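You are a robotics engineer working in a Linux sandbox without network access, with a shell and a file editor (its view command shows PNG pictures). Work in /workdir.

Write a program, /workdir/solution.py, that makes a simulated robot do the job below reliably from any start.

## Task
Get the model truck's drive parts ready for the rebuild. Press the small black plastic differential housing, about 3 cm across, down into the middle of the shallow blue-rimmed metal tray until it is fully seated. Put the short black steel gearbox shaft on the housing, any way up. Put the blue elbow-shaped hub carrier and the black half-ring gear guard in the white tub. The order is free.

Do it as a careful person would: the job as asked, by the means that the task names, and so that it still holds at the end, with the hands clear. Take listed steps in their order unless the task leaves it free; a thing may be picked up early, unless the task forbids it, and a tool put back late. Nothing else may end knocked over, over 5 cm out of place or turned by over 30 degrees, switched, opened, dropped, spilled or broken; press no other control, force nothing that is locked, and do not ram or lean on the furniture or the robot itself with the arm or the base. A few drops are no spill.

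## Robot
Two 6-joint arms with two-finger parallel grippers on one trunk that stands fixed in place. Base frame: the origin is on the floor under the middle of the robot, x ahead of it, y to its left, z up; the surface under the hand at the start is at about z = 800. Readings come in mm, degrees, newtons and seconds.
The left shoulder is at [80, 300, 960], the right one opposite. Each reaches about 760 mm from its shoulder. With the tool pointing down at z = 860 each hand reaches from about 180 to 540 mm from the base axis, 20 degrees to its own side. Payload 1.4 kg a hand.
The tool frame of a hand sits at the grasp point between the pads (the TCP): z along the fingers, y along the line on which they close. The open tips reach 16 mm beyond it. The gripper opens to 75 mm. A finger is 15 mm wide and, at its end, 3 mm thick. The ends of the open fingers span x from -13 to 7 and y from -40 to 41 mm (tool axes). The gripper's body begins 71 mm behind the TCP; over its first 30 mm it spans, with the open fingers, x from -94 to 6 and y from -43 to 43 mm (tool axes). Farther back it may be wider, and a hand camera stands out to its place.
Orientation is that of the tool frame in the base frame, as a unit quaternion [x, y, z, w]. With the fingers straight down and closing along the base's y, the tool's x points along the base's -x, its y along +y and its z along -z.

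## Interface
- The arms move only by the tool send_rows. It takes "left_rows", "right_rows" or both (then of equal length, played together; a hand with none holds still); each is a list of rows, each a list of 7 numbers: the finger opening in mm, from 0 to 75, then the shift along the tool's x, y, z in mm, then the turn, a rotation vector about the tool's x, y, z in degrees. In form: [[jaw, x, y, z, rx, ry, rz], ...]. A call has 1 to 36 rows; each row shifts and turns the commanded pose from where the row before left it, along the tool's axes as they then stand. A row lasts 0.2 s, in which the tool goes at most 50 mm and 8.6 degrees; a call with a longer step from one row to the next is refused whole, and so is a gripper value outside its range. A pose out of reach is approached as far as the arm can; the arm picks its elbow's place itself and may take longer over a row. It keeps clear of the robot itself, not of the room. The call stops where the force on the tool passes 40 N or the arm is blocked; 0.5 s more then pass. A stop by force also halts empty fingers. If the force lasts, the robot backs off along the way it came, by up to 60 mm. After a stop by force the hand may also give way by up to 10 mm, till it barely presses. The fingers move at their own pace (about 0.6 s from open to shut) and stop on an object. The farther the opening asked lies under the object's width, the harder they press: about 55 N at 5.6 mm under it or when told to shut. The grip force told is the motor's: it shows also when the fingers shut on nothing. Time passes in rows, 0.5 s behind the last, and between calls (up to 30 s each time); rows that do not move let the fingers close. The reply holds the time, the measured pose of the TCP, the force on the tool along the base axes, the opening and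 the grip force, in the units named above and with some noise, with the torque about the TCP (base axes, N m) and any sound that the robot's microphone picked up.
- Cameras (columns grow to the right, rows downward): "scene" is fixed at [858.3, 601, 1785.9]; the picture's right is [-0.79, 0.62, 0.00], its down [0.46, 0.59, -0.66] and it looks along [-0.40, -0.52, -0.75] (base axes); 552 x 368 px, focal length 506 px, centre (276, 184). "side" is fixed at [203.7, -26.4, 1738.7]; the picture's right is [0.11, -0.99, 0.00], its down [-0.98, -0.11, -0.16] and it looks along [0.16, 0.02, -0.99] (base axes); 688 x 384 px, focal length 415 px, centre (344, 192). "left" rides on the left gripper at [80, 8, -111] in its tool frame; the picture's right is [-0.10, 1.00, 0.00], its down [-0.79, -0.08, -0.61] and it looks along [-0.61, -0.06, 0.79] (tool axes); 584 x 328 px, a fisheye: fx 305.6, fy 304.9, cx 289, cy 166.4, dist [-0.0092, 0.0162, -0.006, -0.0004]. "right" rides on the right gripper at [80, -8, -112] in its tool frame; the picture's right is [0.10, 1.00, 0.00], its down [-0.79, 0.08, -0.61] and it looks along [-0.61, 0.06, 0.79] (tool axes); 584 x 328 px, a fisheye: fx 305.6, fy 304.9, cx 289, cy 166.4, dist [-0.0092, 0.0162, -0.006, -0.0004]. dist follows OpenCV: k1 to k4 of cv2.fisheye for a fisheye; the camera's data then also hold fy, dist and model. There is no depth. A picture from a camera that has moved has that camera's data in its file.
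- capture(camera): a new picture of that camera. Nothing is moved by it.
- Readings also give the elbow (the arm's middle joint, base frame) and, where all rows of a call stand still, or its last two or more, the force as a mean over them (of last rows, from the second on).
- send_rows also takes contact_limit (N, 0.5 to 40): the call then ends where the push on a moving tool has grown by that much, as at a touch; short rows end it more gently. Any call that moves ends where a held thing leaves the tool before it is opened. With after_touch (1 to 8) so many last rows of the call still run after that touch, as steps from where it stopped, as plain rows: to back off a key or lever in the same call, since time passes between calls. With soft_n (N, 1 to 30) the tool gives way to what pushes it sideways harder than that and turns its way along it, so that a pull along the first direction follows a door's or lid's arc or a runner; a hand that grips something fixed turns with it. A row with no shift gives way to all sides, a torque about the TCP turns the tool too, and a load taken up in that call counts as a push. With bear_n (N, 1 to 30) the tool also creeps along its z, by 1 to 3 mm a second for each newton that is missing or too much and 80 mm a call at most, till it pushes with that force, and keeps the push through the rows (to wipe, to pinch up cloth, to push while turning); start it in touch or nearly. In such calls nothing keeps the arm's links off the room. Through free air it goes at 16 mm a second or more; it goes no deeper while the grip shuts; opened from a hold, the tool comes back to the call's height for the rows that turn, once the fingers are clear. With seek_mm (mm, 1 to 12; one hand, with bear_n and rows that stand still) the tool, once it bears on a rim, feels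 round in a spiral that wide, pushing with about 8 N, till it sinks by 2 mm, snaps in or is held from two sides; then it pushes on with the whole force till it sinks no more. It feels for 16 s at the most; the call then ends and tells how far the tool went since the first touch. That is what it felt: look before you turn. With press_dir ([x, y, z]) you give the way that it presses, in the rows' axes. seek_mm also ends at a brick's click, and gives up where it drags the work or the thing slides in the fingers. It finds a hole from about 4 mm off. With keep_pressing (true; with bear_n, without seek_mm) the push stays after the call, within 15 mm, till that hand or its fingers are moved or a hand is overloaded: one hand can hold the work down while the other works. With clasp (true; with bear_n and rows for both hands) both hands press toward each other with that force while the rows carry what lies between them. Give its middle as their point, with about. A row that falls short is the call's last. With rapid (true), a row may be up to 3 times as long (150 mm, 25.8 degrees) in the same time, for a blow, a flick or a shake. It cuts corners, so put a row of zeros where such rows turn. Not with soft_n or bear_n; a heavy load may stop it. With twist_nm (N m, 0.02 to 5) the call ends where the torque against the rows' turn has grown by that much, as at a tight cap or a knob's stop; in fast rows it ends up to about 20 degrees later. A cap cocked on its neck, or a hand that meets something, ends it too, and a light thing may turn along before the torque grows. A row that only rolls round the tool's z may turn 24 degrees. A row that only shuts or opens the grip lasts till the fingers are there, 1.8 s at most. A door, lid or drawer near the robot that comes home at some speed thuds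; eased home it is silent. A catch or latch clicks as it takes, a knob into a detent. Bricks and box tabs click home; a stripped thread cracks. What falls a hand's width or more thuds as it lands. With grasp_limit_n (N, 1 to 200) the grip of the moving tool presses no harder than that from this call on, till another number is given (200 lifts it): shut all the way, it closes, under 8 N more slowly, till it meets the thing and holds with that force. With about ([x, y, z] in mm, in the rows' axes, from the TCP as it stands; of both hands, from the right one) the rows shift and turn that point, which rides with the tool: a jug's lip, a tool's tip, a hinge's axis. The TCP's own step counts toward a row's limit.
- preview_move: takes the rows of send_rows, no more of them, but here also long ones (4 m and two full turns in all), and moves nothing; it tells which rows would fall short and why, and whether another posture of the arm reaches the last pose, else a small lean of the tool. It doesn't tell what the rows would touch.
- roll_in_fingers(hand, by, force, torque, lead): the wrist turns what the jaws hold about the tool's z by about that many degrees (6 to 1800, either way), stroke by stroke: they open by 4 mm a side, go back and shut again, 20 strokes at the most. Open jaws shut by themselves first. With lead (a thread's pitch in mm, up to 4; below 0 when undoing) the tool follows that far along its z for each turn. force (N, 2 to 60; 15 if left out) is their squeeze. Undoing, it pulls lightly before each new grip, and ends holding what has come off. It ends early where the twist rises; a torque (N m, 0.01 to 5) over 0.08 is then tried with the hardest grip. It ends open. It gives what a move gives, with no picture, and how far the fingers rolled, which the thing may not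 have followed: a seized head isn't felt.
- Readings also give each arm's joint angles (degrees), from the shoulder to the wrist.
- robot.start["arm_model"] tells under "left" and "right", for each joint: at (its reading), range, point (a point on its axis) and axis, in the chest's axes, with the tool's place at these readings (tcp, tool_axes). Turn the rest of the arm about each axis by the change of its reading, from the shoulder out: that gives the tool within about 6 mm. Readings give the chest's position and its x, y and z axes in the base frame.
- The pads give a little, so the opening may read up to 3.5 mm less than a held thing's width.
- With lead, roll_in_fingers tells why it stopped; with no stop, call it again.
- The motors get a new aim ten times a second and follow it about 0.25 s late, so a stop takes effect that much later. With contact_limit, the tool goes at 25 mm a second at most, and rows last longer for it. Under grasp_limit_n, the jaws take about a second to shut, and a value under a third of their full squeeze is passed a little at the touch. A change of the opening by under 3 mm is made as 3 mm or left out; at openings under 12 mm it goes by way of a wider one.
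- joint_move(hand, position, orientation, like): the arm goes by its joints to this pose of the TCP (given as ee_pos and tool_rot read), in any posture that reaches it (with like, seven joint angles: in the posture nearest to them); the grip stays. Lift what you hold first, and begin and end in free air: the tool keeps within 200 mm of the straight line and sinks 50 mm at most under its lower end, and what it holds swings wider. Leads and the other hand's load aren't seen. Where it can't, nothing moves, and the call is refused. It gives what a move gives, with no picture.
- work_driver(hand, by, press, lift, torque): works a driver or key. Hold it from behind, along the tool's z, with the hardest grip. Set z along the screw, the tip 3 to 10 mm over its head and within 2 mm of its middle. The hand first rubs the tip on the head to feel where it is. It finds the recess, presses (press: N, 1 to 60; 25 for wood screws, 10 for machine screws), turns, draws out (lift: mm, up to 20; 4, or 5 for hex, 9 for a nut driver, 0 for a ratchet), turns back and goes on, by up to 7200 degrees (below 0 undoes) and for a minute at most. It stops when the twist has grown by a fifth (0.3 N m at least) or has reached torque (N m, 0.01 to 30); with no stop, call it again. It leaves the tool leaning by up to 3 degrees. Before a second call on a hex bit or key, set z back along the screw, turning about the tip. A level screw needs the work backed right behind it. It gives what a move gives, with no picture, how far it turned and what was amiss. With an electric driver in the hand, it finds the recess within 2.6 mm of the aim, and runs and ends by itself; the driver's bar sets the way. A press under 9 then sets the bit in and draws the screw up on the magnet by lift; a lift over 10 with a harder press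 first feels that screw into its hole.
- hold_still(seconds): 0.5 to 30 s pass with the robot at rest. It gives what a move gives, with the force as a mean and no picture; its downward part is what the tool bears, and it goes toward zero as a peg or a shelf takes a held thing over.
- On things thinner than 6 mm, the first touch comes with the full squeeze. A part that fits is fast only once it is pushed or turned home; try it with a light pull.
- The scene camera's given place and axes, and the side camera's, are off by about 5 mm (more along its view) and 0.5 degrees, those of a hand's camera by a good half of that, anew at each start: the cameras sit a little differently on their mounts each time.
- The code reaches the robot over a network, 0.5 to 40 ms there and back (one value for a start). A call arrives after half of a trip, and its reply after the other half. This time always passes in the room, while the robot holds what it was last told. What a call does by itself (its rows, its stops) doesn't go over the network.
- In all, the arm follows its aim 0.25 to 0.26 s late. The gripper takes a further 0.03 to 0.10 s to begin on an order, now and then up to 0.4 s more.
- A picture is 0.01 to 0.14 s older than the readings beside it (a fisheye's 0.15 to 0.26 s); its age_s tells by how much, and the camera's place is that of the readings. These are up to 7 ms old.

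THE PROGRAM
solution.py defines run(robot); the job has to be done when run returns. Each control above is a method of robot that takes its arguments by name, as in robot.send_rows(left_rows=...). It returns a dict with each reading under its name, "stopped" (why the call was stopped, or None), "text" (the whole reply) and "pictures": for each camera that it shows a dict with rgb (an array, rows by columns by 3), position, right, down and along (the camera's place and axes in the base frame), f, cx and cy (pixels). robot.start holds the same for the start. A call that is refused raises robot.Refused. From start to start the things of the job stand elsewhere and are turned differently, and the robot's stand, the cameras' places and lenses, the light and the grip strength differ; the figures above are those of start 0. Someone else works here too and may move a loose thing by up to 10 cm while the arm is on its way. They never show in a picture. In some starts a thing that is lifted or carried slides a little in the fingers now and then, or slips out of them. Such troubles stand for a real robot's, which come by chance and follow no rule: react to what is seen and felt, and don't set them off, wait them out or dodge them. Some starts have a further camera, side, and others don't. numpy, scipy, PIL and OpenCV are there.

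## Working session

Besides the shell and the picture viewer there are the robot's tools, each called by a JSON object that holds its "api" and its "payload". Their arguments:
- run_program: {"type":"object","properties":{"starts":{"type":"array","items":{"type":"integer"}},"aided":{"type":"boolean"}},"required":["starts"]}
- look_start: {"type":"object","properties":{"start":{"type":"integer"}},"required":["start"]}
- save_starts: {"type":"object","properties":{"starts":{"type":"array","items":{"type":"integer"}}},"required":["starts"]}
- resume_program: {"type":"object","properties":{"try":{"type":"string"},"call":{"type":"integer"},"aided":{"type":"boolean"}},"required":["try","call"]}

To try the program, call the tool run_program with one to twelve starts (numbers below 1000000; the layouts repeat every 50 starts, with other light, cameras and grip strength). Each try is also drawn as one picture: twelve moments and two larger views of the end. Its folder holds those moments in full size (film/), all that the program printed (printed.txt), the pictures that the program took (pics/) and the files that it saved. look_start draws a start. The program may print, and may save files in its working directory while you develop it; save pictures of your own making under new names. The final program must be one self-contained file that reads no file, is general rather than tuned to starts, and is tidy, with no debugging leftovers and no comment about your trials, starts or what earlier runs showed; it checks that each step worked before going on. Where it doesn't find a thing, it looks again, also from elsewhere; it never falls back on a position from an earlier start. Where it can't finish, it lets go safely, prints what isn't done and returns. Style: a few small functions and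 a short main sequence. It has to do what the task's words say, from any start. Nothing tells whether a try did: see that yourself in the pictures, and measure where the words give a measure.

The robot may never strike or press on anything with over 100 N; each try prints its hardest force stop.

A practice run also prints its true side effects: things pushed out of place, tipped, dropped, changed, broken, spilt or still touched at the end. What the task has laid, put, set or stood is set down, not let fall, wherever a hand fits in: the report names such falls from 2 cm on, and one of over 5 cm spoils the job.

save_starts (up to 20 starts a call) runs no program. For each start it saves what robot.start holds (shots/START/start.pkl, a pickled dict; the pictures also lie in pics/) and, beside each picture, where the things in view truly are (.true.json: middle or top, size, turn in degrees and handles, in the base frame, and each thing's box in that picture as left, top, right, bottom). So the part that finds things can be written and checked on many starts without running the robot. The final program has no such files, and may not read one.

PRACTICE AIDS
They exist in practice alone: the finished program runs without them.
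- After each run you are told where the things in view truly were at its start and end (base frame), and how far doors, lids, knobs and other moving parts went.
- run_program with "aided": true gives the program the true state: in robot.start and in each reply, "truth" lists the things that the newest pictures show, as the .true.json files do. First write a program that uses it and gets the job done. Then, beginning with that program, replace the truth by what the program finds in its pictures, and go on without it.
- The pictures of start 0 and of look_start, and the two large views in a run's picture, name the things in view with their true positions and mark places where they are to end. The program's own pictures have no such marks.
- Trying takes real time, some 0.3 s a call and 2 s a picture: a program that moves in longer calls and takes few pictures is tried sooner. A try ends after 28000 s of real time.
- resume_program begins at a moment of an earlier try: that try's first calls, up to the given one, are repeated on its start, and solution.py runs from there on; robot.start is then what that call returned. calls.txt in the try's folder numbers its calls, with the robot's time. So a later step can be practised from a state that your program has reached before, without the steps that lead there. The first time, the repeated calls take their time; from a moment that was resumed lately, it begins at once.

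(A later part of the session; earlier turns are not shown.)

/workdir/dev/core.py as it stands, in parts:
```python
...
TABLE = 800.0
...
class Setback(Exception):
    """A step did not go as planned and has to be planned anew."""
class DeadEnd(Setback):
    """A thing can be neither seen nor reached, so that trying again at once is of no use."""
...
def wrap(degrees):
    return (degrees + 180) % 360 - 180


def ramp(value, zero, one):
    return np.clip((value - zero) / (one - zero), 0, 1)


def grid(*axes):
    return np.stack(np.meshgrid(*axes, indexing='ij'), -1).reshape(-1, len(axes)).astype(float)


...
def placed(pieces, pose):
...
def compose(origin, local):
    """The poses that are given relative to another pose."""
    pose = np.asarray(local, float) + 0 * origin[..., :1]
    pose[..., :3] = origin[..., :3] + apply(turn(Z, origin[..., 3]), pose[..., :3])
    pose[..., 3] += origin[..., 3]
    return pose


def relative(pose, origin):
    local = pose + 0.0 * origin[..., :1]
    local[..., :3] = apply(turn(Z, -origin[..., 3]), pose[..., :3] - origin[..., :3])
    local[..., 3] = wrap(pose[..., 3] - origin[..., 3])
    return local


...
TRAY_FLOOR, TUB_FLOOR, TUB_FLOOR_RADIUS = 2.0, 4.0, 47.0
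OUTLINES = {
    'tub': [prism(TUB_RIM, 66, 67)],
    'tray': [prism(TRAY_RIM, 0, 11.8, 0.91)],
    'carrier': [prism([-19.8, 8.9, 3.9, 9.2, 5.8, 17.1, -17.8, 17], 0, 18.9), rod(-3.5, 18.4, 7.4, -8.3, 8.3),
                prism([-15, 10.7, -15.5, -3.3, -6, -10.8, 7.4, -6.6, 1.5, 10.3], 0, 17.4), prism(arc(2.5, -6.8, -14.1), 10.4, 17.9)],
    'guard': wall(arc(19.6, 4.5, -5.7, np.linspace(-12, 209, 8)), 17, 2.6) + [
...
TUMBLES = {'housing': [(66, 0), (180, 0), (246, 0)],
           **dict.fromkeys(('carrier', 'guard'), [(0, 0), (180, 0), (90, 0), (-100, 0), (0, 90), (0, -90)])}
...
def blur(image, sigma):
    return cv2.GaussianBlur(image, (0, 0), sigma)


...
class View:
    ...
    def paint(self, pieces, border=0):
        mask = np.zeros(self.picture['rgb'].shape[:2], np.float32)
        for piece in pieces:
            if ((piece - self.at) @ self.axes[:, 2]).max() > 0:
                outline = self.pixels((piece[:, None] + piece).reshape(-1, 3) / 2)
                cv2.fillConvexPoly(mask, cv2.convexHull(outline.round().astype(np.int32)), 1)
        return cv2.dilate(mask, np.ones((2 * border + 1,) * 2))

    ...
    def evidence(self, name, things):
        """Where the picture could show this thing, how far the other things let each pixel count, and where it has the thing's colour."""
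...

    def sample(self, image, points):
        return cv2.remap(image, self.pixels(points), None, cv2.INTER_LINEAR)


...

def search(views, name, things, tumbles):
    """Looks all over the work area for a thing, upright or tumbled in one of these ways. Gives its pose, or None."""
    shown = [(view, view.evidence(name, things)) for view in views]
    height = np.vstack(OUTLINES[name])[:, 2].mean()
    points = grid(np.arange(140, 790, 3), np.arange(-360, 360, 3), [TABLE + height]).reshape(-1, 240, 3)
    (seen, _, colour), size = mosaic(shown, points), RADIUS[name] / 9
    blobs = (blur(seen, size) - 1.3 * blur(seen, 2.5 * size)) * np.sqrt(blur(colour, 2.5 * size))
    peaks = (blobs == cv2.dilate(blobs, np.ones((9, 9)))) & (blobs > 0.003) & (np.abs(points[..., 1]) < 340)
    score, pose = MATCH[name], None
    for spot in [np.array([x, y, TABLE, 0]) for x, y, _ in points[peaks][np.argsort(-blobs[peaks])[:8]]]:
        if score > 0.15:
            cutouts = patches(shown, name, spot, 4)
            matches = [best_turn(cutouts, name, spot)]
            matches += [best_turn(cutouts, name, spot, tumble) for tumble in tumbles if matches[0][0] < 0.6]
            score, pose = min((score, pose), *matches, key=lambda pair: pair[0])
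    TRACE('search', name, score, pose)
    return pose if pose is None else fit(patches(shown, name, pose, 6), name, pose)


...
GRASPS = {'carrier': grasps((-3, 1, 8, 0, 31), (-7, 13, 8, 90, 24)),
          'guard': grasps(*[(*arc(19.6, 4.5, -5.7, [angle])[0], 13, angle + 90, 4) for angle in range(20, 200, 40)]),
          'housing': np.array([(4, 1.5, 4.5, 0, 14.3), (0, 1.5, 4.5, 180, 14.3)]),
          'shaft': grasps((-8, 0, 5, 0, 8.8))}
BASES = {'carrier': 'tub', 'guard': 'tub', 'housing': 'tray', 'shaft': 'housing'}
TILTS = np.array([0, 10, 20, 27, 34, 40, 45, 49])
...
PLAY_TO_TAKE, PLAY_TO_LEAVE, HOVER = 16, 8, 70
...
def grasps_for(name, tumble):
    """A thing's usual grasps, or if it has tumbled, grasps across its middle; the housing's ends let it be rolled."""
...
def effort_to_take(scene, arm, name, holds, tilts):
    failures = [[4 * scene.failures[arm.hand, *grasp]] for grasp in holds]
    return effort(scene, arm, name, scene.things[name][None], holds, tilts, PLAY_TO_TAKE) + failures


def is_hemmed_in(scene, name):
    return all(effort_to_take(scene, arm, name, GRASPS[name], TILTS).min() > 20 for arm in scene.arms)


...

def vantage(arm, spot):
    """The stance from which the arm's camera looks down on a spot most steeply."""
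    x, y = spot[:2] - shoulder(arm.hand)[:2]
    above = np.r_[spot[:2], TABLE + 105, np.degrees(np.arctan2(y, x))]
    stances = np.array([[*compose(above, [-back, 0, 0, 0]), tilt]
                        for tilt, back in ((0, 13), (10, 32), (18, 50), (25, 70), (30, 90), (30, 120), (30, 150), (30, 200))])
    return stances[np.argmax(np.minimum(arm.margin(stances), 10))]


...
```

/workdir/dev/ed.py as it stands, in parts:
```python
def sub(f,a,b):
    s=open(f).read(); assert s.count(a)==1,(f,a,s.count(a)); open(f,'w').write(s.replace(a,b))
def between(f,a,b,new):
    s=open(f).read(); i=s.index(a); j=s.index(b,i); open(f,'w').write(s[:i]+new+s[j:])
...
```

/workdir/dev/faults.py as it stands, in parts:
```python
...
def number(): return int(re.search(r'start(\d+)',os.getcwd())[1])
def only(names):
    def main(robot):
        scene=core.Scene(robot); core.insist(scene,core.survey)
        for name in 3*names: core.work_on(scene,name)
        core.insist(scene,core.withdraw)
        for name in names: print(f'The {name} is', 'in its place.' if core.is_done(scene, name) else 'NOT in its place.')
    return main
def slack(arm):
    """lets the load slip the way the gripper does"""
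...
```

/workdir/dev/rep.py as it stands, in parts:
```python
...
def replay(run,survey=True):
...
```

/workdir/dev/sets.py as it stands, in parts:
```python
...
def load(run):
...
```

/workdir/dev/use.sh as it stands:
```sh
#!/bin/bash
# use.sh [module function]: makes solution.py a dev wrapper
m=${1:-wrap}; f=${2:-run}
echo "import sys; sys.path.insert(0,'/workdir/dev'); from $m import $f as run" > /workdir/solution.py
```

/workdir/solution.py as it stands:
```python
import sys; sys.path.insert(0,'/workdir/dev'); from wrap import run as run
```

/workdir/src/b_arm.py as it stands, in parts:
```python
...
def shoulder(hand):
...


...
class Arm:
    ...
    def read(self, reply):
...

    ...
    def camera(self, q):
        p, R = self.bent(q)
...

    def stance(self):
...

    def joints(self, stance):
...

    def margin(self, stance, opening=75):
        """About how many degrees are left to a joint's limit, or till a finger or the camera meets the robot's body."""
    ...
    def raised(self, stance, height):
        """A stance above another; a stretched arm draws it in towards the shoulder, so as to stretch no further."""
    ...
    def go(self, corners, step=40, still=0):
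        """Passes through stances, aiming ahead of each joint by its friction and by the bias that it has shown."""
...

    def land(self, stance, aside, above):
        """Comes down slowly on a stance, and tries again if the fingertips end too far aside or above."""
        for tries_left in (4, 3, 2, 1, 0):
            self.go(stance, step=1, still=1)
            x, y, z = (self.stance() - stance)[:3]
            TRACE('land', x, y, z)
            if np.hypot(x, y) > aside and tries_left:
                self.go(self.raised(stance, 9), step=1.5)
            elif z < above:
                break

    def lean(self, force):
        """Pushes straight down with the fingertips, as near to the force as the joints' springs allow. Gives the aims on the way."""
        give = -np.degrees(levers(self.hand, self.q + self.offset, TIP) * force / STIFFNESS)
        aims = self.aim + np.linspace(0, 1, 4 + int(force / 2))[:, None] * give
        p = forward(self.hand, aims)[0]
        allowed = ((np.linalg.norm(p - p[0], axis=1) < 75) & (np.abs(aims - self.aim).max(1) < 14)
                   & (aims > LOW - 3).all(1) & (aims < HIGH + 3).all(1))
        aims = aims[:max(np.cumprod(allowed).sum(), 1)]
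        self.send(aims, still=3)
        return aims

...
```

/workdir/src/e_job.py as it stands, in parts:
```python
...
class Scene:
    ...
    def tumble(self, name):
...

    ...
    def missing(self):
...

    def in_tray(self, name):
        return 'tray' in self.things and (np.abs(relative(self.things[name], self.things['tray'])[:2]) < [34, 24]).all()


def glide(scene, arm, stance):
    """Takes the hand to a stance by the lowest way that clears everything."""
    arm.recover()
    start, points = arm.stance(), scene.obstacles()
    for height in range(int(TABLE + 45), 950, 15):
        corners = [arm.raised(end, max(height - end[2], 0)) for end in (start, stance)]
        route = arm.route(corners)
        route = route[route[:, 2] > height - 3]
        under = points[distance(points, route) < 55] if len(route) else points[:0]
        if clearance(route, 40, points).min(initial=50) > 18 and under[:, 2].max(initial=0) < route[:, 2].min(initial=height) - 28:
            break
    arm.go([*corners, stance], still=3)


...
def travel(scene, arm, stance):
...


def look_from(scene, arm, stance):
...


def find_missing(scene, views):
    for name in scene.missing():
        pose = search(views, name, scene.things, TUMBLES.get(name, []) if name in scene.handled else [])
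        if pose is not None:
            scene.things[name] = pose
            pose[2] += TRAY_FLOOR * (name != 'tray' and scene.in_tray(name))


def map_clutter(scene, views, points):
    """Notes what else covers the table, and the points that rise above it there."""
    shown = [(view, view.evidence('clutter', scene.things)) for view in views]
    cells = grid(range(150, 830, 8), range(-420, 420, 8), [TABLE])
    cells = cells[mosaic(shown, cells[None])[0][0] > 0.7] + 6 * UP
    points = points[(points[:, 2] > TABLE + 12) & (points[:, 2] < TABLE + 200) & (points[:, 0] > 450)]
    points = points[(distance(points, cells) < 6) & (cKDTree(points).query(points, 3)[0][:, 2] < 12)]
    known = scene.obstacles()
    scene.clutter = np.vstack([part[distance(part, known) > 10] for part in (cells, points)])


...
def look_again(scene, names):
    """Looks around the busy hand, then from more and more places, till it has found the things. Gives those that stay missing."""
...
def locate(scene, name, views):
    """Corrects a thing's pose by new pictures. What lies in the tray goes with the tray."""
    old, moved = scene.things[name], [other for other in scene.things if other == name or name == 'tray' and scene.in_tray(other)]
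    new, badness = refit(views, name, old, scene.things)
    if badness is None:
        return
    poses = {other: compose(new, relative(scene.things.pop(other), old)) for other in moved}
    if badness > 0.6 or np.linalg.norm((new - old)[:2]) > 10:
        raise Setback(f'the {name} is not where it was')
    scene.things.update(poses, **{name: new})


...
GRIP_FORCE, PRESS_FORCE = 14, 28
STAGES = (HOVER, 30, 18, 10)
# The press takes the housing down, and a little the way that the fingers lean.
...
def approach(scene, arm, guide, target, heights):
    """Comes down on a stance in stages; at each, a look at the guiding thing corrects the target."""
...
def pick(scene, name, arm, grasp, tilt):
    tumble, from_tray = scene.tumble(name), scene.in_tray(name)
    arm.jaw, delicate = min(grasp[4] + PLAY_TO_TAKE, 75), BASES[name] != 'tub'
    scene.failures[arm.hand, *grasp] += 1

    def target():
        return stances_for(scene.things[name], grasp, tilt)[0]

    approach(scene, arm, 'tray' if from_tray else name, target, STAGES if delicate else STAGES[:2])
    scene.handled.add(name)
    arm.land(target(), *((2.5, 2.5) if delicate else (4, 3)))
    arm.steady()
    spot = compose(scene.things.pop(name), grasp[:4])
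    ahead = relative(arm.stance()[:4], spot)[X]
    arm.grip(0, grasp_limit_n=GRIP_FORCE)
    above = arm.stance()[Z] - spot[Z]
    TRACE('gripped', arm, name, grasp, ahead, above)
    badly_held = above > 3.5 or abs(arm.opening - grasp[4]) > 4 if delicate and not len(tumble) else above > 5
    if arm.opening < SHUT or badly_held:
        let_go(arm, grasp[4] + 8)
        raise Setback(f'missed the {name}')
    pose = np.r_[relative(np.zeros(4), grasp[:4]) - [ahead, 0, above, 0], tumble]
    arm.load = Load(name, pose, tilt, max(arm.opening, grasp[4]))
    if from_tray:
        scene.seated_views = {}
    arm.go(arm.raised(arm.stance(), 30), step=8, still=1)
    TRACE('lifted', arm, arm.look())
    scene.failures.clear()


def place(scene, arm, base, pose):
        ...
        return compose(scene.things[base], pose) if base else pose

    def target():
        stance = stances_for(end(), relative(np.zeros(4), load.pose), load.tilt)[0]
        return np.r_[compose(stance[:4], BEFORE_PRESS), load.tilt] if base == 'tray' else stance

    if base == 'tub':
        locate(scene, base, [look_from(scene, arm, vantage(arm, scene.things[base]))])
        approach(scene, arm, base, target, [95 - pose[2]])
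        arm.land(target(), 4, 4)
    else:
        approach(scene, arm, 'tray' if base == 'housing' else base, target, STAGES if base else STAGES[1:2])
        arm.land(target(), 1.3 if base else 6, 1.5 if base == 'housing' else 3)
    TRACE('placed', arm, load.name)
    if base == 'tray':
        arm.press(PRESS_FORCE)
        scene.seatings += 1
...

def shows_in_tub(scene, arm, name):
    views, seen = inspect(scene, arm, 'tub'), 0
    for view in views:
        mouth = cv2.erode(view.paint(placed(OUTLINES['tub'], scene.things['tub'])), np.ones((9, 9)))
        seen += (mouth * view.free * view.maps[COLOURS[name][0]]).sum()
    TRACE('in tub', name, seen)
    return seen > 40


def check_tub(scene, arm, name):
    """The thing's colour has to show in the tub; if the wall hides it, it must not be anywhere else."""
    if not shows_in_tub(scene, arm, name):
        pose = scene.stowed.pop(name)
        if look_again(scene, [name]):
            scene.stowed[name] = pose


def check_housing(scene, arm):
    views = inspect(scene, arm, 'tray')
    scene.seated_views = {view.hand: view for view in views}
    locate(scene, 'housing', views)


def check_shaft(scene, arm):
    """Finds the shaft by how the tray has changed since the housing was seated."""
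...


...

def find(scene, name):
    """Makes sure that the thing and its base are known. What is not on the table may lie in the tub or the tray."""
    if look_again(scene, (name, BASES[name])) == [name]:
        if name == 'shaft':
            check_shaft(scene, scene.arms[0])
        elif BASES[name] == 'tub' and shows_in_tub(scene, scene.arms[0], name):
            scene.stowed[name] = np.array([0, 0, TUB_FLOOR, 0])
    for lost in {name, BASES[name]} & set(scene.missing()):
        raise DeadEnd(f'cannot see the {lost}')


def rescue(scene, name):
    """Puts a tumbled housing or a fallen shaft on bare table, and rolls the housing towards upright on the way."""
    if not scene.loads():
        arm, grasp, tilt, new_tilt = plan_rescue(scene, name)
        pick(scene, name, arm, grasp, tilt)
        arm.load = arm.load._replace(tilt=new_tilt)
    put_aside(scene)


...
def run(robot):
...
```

```bash
cd /workdir; cp -r src v/src_053; python - <<'E'
import sys; sys.path.insert(0,'dev')
from ed import *
between(B,"    def land(self","    def lean(",'''    def land(self, stance, aside, above):
        """Comes down slowly on a stance, and tries again if the fingertips end too far aside or above."""
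        bias_in_free_air = self.bias
        for tries_left in (4, 3, 2, 1, 0):
            self.go(stance, step=1, still=1)
            x, y, z = (self.stance() - stance)[:3]
            TRACE('land', x, y, z)
            if np.hypot(x, y) > aside and tries_left:
                self.go(self.raised(stance, 9), step=1.5)
            elif z < above:
                return
        self.bias = bias_in_free_air

''')
sub(C,"""    def sample(self""",'''    def evidence_in_tub(self, name, tub):
        """The same for a thing in the tub: it is darker than the tub, and not of the other thing's colour."""
        mouth = cv2.erode(self.paint(placed(OUTLINES['tub'], tub)), np.ones((9, 9))) * self.free
        red = self.picture['rgb'][..., 0].astype(np.float32)
        dark = ramp(red / np.percentile(np.r_[red[mouth > 0], 255], 70), 0.6, 0.35)
        own, other = ('blue', 'black') if name == 'carrier' else ('black', 'blue')
        return np.dstack([dark, mouth * (1 - blur(self.maps[other], 1)), self.maps[own]]).astype(np.float32)

    def sample(self''')
sub(C,'''def search(views, name, things, tumbles):
    """Looks all over the work area for a thing, upright or tumbled in one of these ways. Gives its pose, or None."""
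    shown = [(view, view.evidence(name, things)) for view in views]
''','''def search(shown, name, tumbles, floor=TABLE):
    """Looks all over the work area for a thing, upright or tumbled in one of these ways. Gives its pose, or None."""
''')
sub(C,"[TABLE + height]","[floor + height]")
sub(C,"np.array([x, y, TABLE, 0]) for x, y, _","np.array([x, y, floor, 0]) for x, y, _")
between(D,"def vantage(","\0" if 0 else "def vantage(","")
s=open(D).read(); s=s[:s.index("def vantage(")]+'''def above(arm, spot):
    """A pose over a spot that faces away from the arm's shoulder."""
    x, y = spot[:2] - shoulder(arm.hand)[:2]
    return np.r_[spot[:2], TABLE + 105, np.degrees(np.arctan2(y, x))]


def vantage(arm, spot):
    """The stance from which the arm's camera looks down on a spot most steeply."""
    stances = np.array([[*compose(above(arm, spot), [-back, 0, 0, 0]), tilt]
                        for tilt, back in ((0, 13), (10, 32), (18, 50), (25, 70), (30, 90), (30, 120), (30, 150), (30, 200))])
    return stances[np.argmax(np.minimum(arm.margin(stances), 10))]


def overlook(arm, spot, side):
    """A stance with the hand turned to one side, which takes its camera as nearly over a spot as can be."""
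    stances = compose(above(arm, spot), grid(range(0, -200, -10), [0], [0], [97 * side, 85 * side], [-8]))
    return stances[np.argmax(np.minimum(arm.margin(stances), 5))]
'''; open(D,'w').write(s)
sub(D,"effort_to_take(scene, arm, name, GRASPS[name], TILTS).min() > 20 for arm in scene.arms)","effort_to_take(scene, arm, name, grasps_for(name, scene.tumble(name)), TILTS).min() > limit for arm in scene.arms)")
sub(D,"def is_hemmed_in(scene, name):","def is_hemmed_in(scene, name, limit=20):")
between(J,"    def in_tray(self","def glide(",'''    def holder(self, name):
        """The tray or the tub, if the thing lies in it."""
        for holder, reach in (('tray', [34, 24]), ('tub', 42)):
            if name in BASES and holder in self.things:
                if (np.abs(relative(self.things[name], self.things[holder])[:2]) < reach).all():
                    return holder


''')
between(J,"def find_missing(","def map_clutter(",'''def find_missing(scene, views):
    for name in scene.missing():
        shown = [(view, view.evidence(name, scene.things)) for view in views]
        pose = search(shown, name, TUMBLES.get(name, []) if name in scene.handled else [])
        if pose is not None:
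            scene.things[name] = pose
            pose[Z] += TRAY_FLOOR * (scene.holder(name) == 'tray')


''')
sub(J,"""What lies in the tray goes with the tray.\"\"\"
    old, moved = scene.things[name], [other for other in scene.things if other == name or name == 'tray' and scene.in_tray(other)]
""","""What lies in it goes with it.\"\"\"
    old, moved = scene.things[name], [other for other in scene.things if name in (other, scene.holder(other))]
""")
sub(J,"tumble, from_tray = scene.tumble(name), scene.in_tray(name)","tumble, holder = scene.tumble(name), scene.holder(name)")
sub(J,"approach(scene, arm, 'tray' if from_tray else name, target, STAGES if delicate else STAGES[:2])","approach(scene, arm, holder or name, target, [OVER_TUB - TUB_FLOOR] if holder == 'tub' else STAGES[:4 if delicate else 2])")
sub(J,"""    if from_tray:
        scene.seated_views = {}
    arm.go(arm.raised(arm.stance(), 30), step=8, still=1)
""","""    if holder == 'tray':
        scene.seated_views = {}
    arm.go(arm.raised(arm.stance(), OVER_TUB if holder == 'tub' else 30), step=8, still=1)
""")
sub(J,"STAGES = (HOVER, 30, 18, 10)","STAGES, OVER_TUB = (HOVER, 30, 18, 10), 95")
s=open(J).read().replace("95 - pose[2]","OVER_TUB - pose[Z]"); open(J,'w').write(s)
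between(J,"def shows_in_tub(","def check_housing(",'''def look_into_tub(scene, name):
    """Two steep views with their evidence of the thing in the tub, or none if its colour does not show there."""
    arm = min(scene.arms, key=lambda arm: np.linalg.norm(shoulder(arm.hand) - scene.things['tub'][:3]))
    views = [look_from(scene, arm, overlook(arm, scene.things['tub'], side)) for side in (1, -1)]
    locate(scene, 'tub', views)
    shown = [(view, view.evidence_in_tub(name, scene.things['tub'])) for view in views]
    TRACE('in tub', name, sum(evidence.prod(-1).sum() for _, evidence in shown))
    return shown if sum(evidence.prod(-1).sum() for _, evidence in shown) > 100 else []


def check_tub(scene, name):
    if not look_into_tub(scene, name):
        del scene.stowed[name]


def find_in_tub(scene, name):
    """What has fallen into the tub is to be taken up and set down properly; where no hand gets at it, it stays."""
    shown = look_into_tub(scene, name)
    if shown:
        scene.detours[name] += 1
        pose = scene.things[name] = search(shown, name, TUMBLES[name], TABLE + TUB_FLOOR)
        if pose is None or scene.detours[name] > 4 or is_hemmed_in(scene, name, 40):
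            del scene.things[name]
            scene.stowed[name] = np.array([0, 0, TUB_FLOOR, 0])


''')
between(J,"def find(scene","def rescue(",'''def find(scene, name):
    """Makes sure that the thing and its base are known. What has been lost may lie in the tub or the tray."""
    base = BASES[name]
    if not look_again(scene, [base]) and base == 'tub' and name in scene.handled and name in scene.missing():
        find_in_tub(scene, name)
    if look_again(scene, (name, base)) == ['shaft']:
        check_shaft(scene, scene.arms[0])
    for lost in {name, base} & set(scene.missing()):
        raise DeadEnd(f'cannot see the {lost}')


''')
sub(J,"check_tub(scene, arm, name)","check_tub(scene, name)")
E
grep -n "above" src/e_job.py src/b_arm.py | head -20; cat >> dev/faults.py <<'E'
def into_tub(robot):
    """one of the tub's things is dropped from above the tub"""
    n=number(); approach=core.approach; count=core.Counter(); rng=np.random.default_rng(n)
    def bad(scene,arm,guide,target,heights):
        approach(scene,arm,guide,target,heights[:1]+[11] if 0 else heights) if not(guide=='tub' and arm.load and not count[arm.load.name]) else drop(scene,arm,target,heights)
    def drop(scene,arm,target,heights):
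        name=arm.load.name; count[name]+=1; s=arm.raised(target(),heights[0]); s[:2]=scene.things['tub'][:2]+rng.uniform(-15,15,2)
        while arm.margin(s)<4: s[4]+=4
        core.travel(scene,arm,s); slack(arm); raise core.Setback('FAULT dropped '+name)
    core.approach=bad
    try: wrap.run(robot,only(('guard','carrier')))
    finally: core.approach=approach
E
python dev/build.py; dev/use.sh faults into_tub; cd dev; python - <<'E'
from rep import *
arms,V,N=replay('053_start56')
for a in arms.values():
  for t in [(578,-78),(618,-188),(480,-150),(596,-184),(520,-41),(400,-100)]:
    for side in(1,-1):
        s=overlook(a,np.array(t,float),side); at=a.camera(a.joints(s))[0]; print(a.hand,t,s,a.joints(s).round(),'off vertical %.0f'%np.degrees(np.arctan2(np.hypot(*(at[:2]-t)),at[2]-804))) if a.hand=='right' else 0
E
```

```text
src/e_job.py:88:    """Notes what else covers the table, and the points that rise above it there."""
src/e_job.py:184:    above = arm.stance()[Z] - spot[Z]
src/e_job.py:185:    TRACE('gripped', arm, name, grasp, ahead, above)
src/e_job.py:186:    badly_held = above > 3.5 or abs(arm.opening - grasp[4]) > 4 if delicate and not len(tumble) else above > 5
src/e_job.py:190:    pose = np.r_[relative(np.zeros(4), grasp[:4]) - [ahead, 0, above, 0], tumble]
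src/b_arm.py:128:        """A stance above another; a stretched arm draws it in towards the shoulder, so as to stretch no further."""
src/b_arm.py:132:        above = stance + [0.0, 0, height, 0, 0]
src/b_arm.py:133:        above[..., :2] += pull * inward / np.linalg.norm(inward, axis=-1, keepdims=True)
src/b_arm.py:134:        return above
src/b_arm.py:192:    def land(self, stance, aside, above):
src/b_arm.py:193:        """Comes down slowly on a stance, and tries again if the fingertips end too far aside or above."""
src/b_arm.py:201:            elif z < above:
right (578, -78) [ 467.7 -125.3  905.   120.2   -8. ] [ 32.  47.  49.  91.  -8. -89.] off vertical 28
right (578, -78) [ 467.7 -125.3  905.   -73.8   -8. ] [14. 47. 49. 92.  8. 87.] off vertical 30
right (618, -188) [ 500.3 -211.6  905.   108.3   -8. ] [ 20.  46.  46.  93.  -8. -89.] off vertical 28
right (618, -188) [ 500.3 -211.6  905.   -85.7   -8. ] [ 2. 45. 46. 93.  8. 88.] off vertical 30
right (480, -150) [ 480.  -150.   905.   116.7   -8. ] [ 28.  47.  48.  92.  -8. -89.] off vertical 14
right (480, -150) [ 480.  -150.   905.   -77.3   -8. ] [10. 46. 47. 92.  8. 87.] off vertical 14
right (596, -184) [ 498.3 -205.2  905.   109.2   -8. ] [ 21.  46.  46.  92.  -8. -89.] off vertical 24
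right (596, -184) [ 498.3 -205.2  905.   -84.8   -8. ] [ 3. 46. 46. 93.  8. 88.] off vertical 26
right (520, -41) [450.3 -80.2 905.  126.4  -8. ] [ 38.  46.  47.  92.  -8. -89.] off vertical 21
right (520, -41) [450.3 -80.2 905.  -67.6  -8. ] [20. 46. 46. 93.  8. 87.] off vertical 23
right (400, -100) [ 400.  -100.   905.   127.5   -8. ] [ 40.  60.  69.  84.  -8. -88.] off vertical 14
right (400, -100) [ 400.  -100.   905.   -66.5   -8. ] [20. 59. 69. 84.  8. 86.] off vertical 14
```

```bash
cd /workdir && cat solution.py && ls && cat dev/faults.py
```

```text
import sys; sys.path.insert(0,'/workdir/dev'); from faults import into_tub as run
dev
lib_dev.py
pics
runs
shots
solution.py
src
start0
v
"""fault injection for practice"""
import os, re, numpy as np, wrap, core
def number(): return int(re.search(r'start(\d+)',os.getcwd())[1])
def only(names):
    def main(robot):
        scene=core.Scene(robot); core.insist(scene,core.survey)
        for name in 3*names: core.work_on(scene,name)
        core.insist(scene,core.withdraw)
        for name in names: print(f'The {name} is', 'in its place.' if core.is_done(scene, name) else 'NOT in its place.')
    return main
def slack(arm):
    """lets the load slip the way the gripper does"""
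    w=arm.opening; arm.load=None; arm.jaw=w+3.2; arm.send([arm.aim],still=1); arm.jaw=0.; arm.send([arm.aim],still=1)
def shaft_off(robot):
    """the first laying of the shaft goes wrong"""
    n=number(); place=core.place
    off=[(0,6.5,5,0),(0,-6.5,5,0),(3,7,5,15),(-3,-7,5,-15)][n%4]; state=[0]
    def bad(scene,arm,base,pose):
        if base=='housing' and not state[0]: state[0]=1; pose=pose+off; print('FAULT',off)
        place(scene,arm,base,pose)
    core.place=bad
    try: wrap.run(robot,only(('housing','shaft')))
    finally: core.place=place
def tumbling(names):
    """each thing is dropped till it has tumbled"""
    def run(robot):
        pick=core.pick; count=core.Counter(); rng=np.random.default_rng(number())
        def bad(scene,name,arm,grasp,tilt):
            r=arm.robot
            if r.T[name][4]>12 and count[name]<9: count[name]=9; print('TUMBLED',name,r.T[name][4])
            pick(scene,name,arm,grasp,tilt)
            if count[name]<3:
                count[name]+=1; s=arm.stance(); s[2]=800+grasp[2]+rng.choice([35,50,70])
                s[4]=s[4]+30 if s[4]<25 else s[4]-30*(arm.margin(s-[0,0,0,0,30])>3)
                arm.go(s,step=10,still=1); slack(arm); raise core.Setback('FAULT dropped '+name)
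        core.pick=bad
        try: wrap.run(robot,only(names))
        finally: core.pick=pick
    return run
tumble_housing=tumbling(('housing',)); tumble_tub=tumbling(('guard','carrier'))
def into_tub(robot):
    """one of the tub's things is dropped from above the tub"""
    n=number(); approach=core.approach; count=core.Counter(); rng=np.random.default_rng(n)
    def bad(scene,arm,guide,target,heights):
        approach(scene,arm,guide,target,heights[:1]+[11] if 0 else heights) if not(guide=='tub' and arm.load and not count[arm.load.name]) else drop(scene,arm,target,heights)
    def drop(scene,arm,target,heights):
        name=arm.load.name; count[name]+=1; s=arm.raised(target(),heights[0]); s[:2]=scene.things['tub'][:2]+rng.uniform(-15,15,2)
        while arm.margin(s)<4: s[4]+=4
        core.travel(scene,arm,s); slack(arm); raise core.Setback('FAULT dropped '+name)
    core.approach=bad
    try: wrap.run(robot,only(('guard','carrier')))
    finally: core.approach=approach
```

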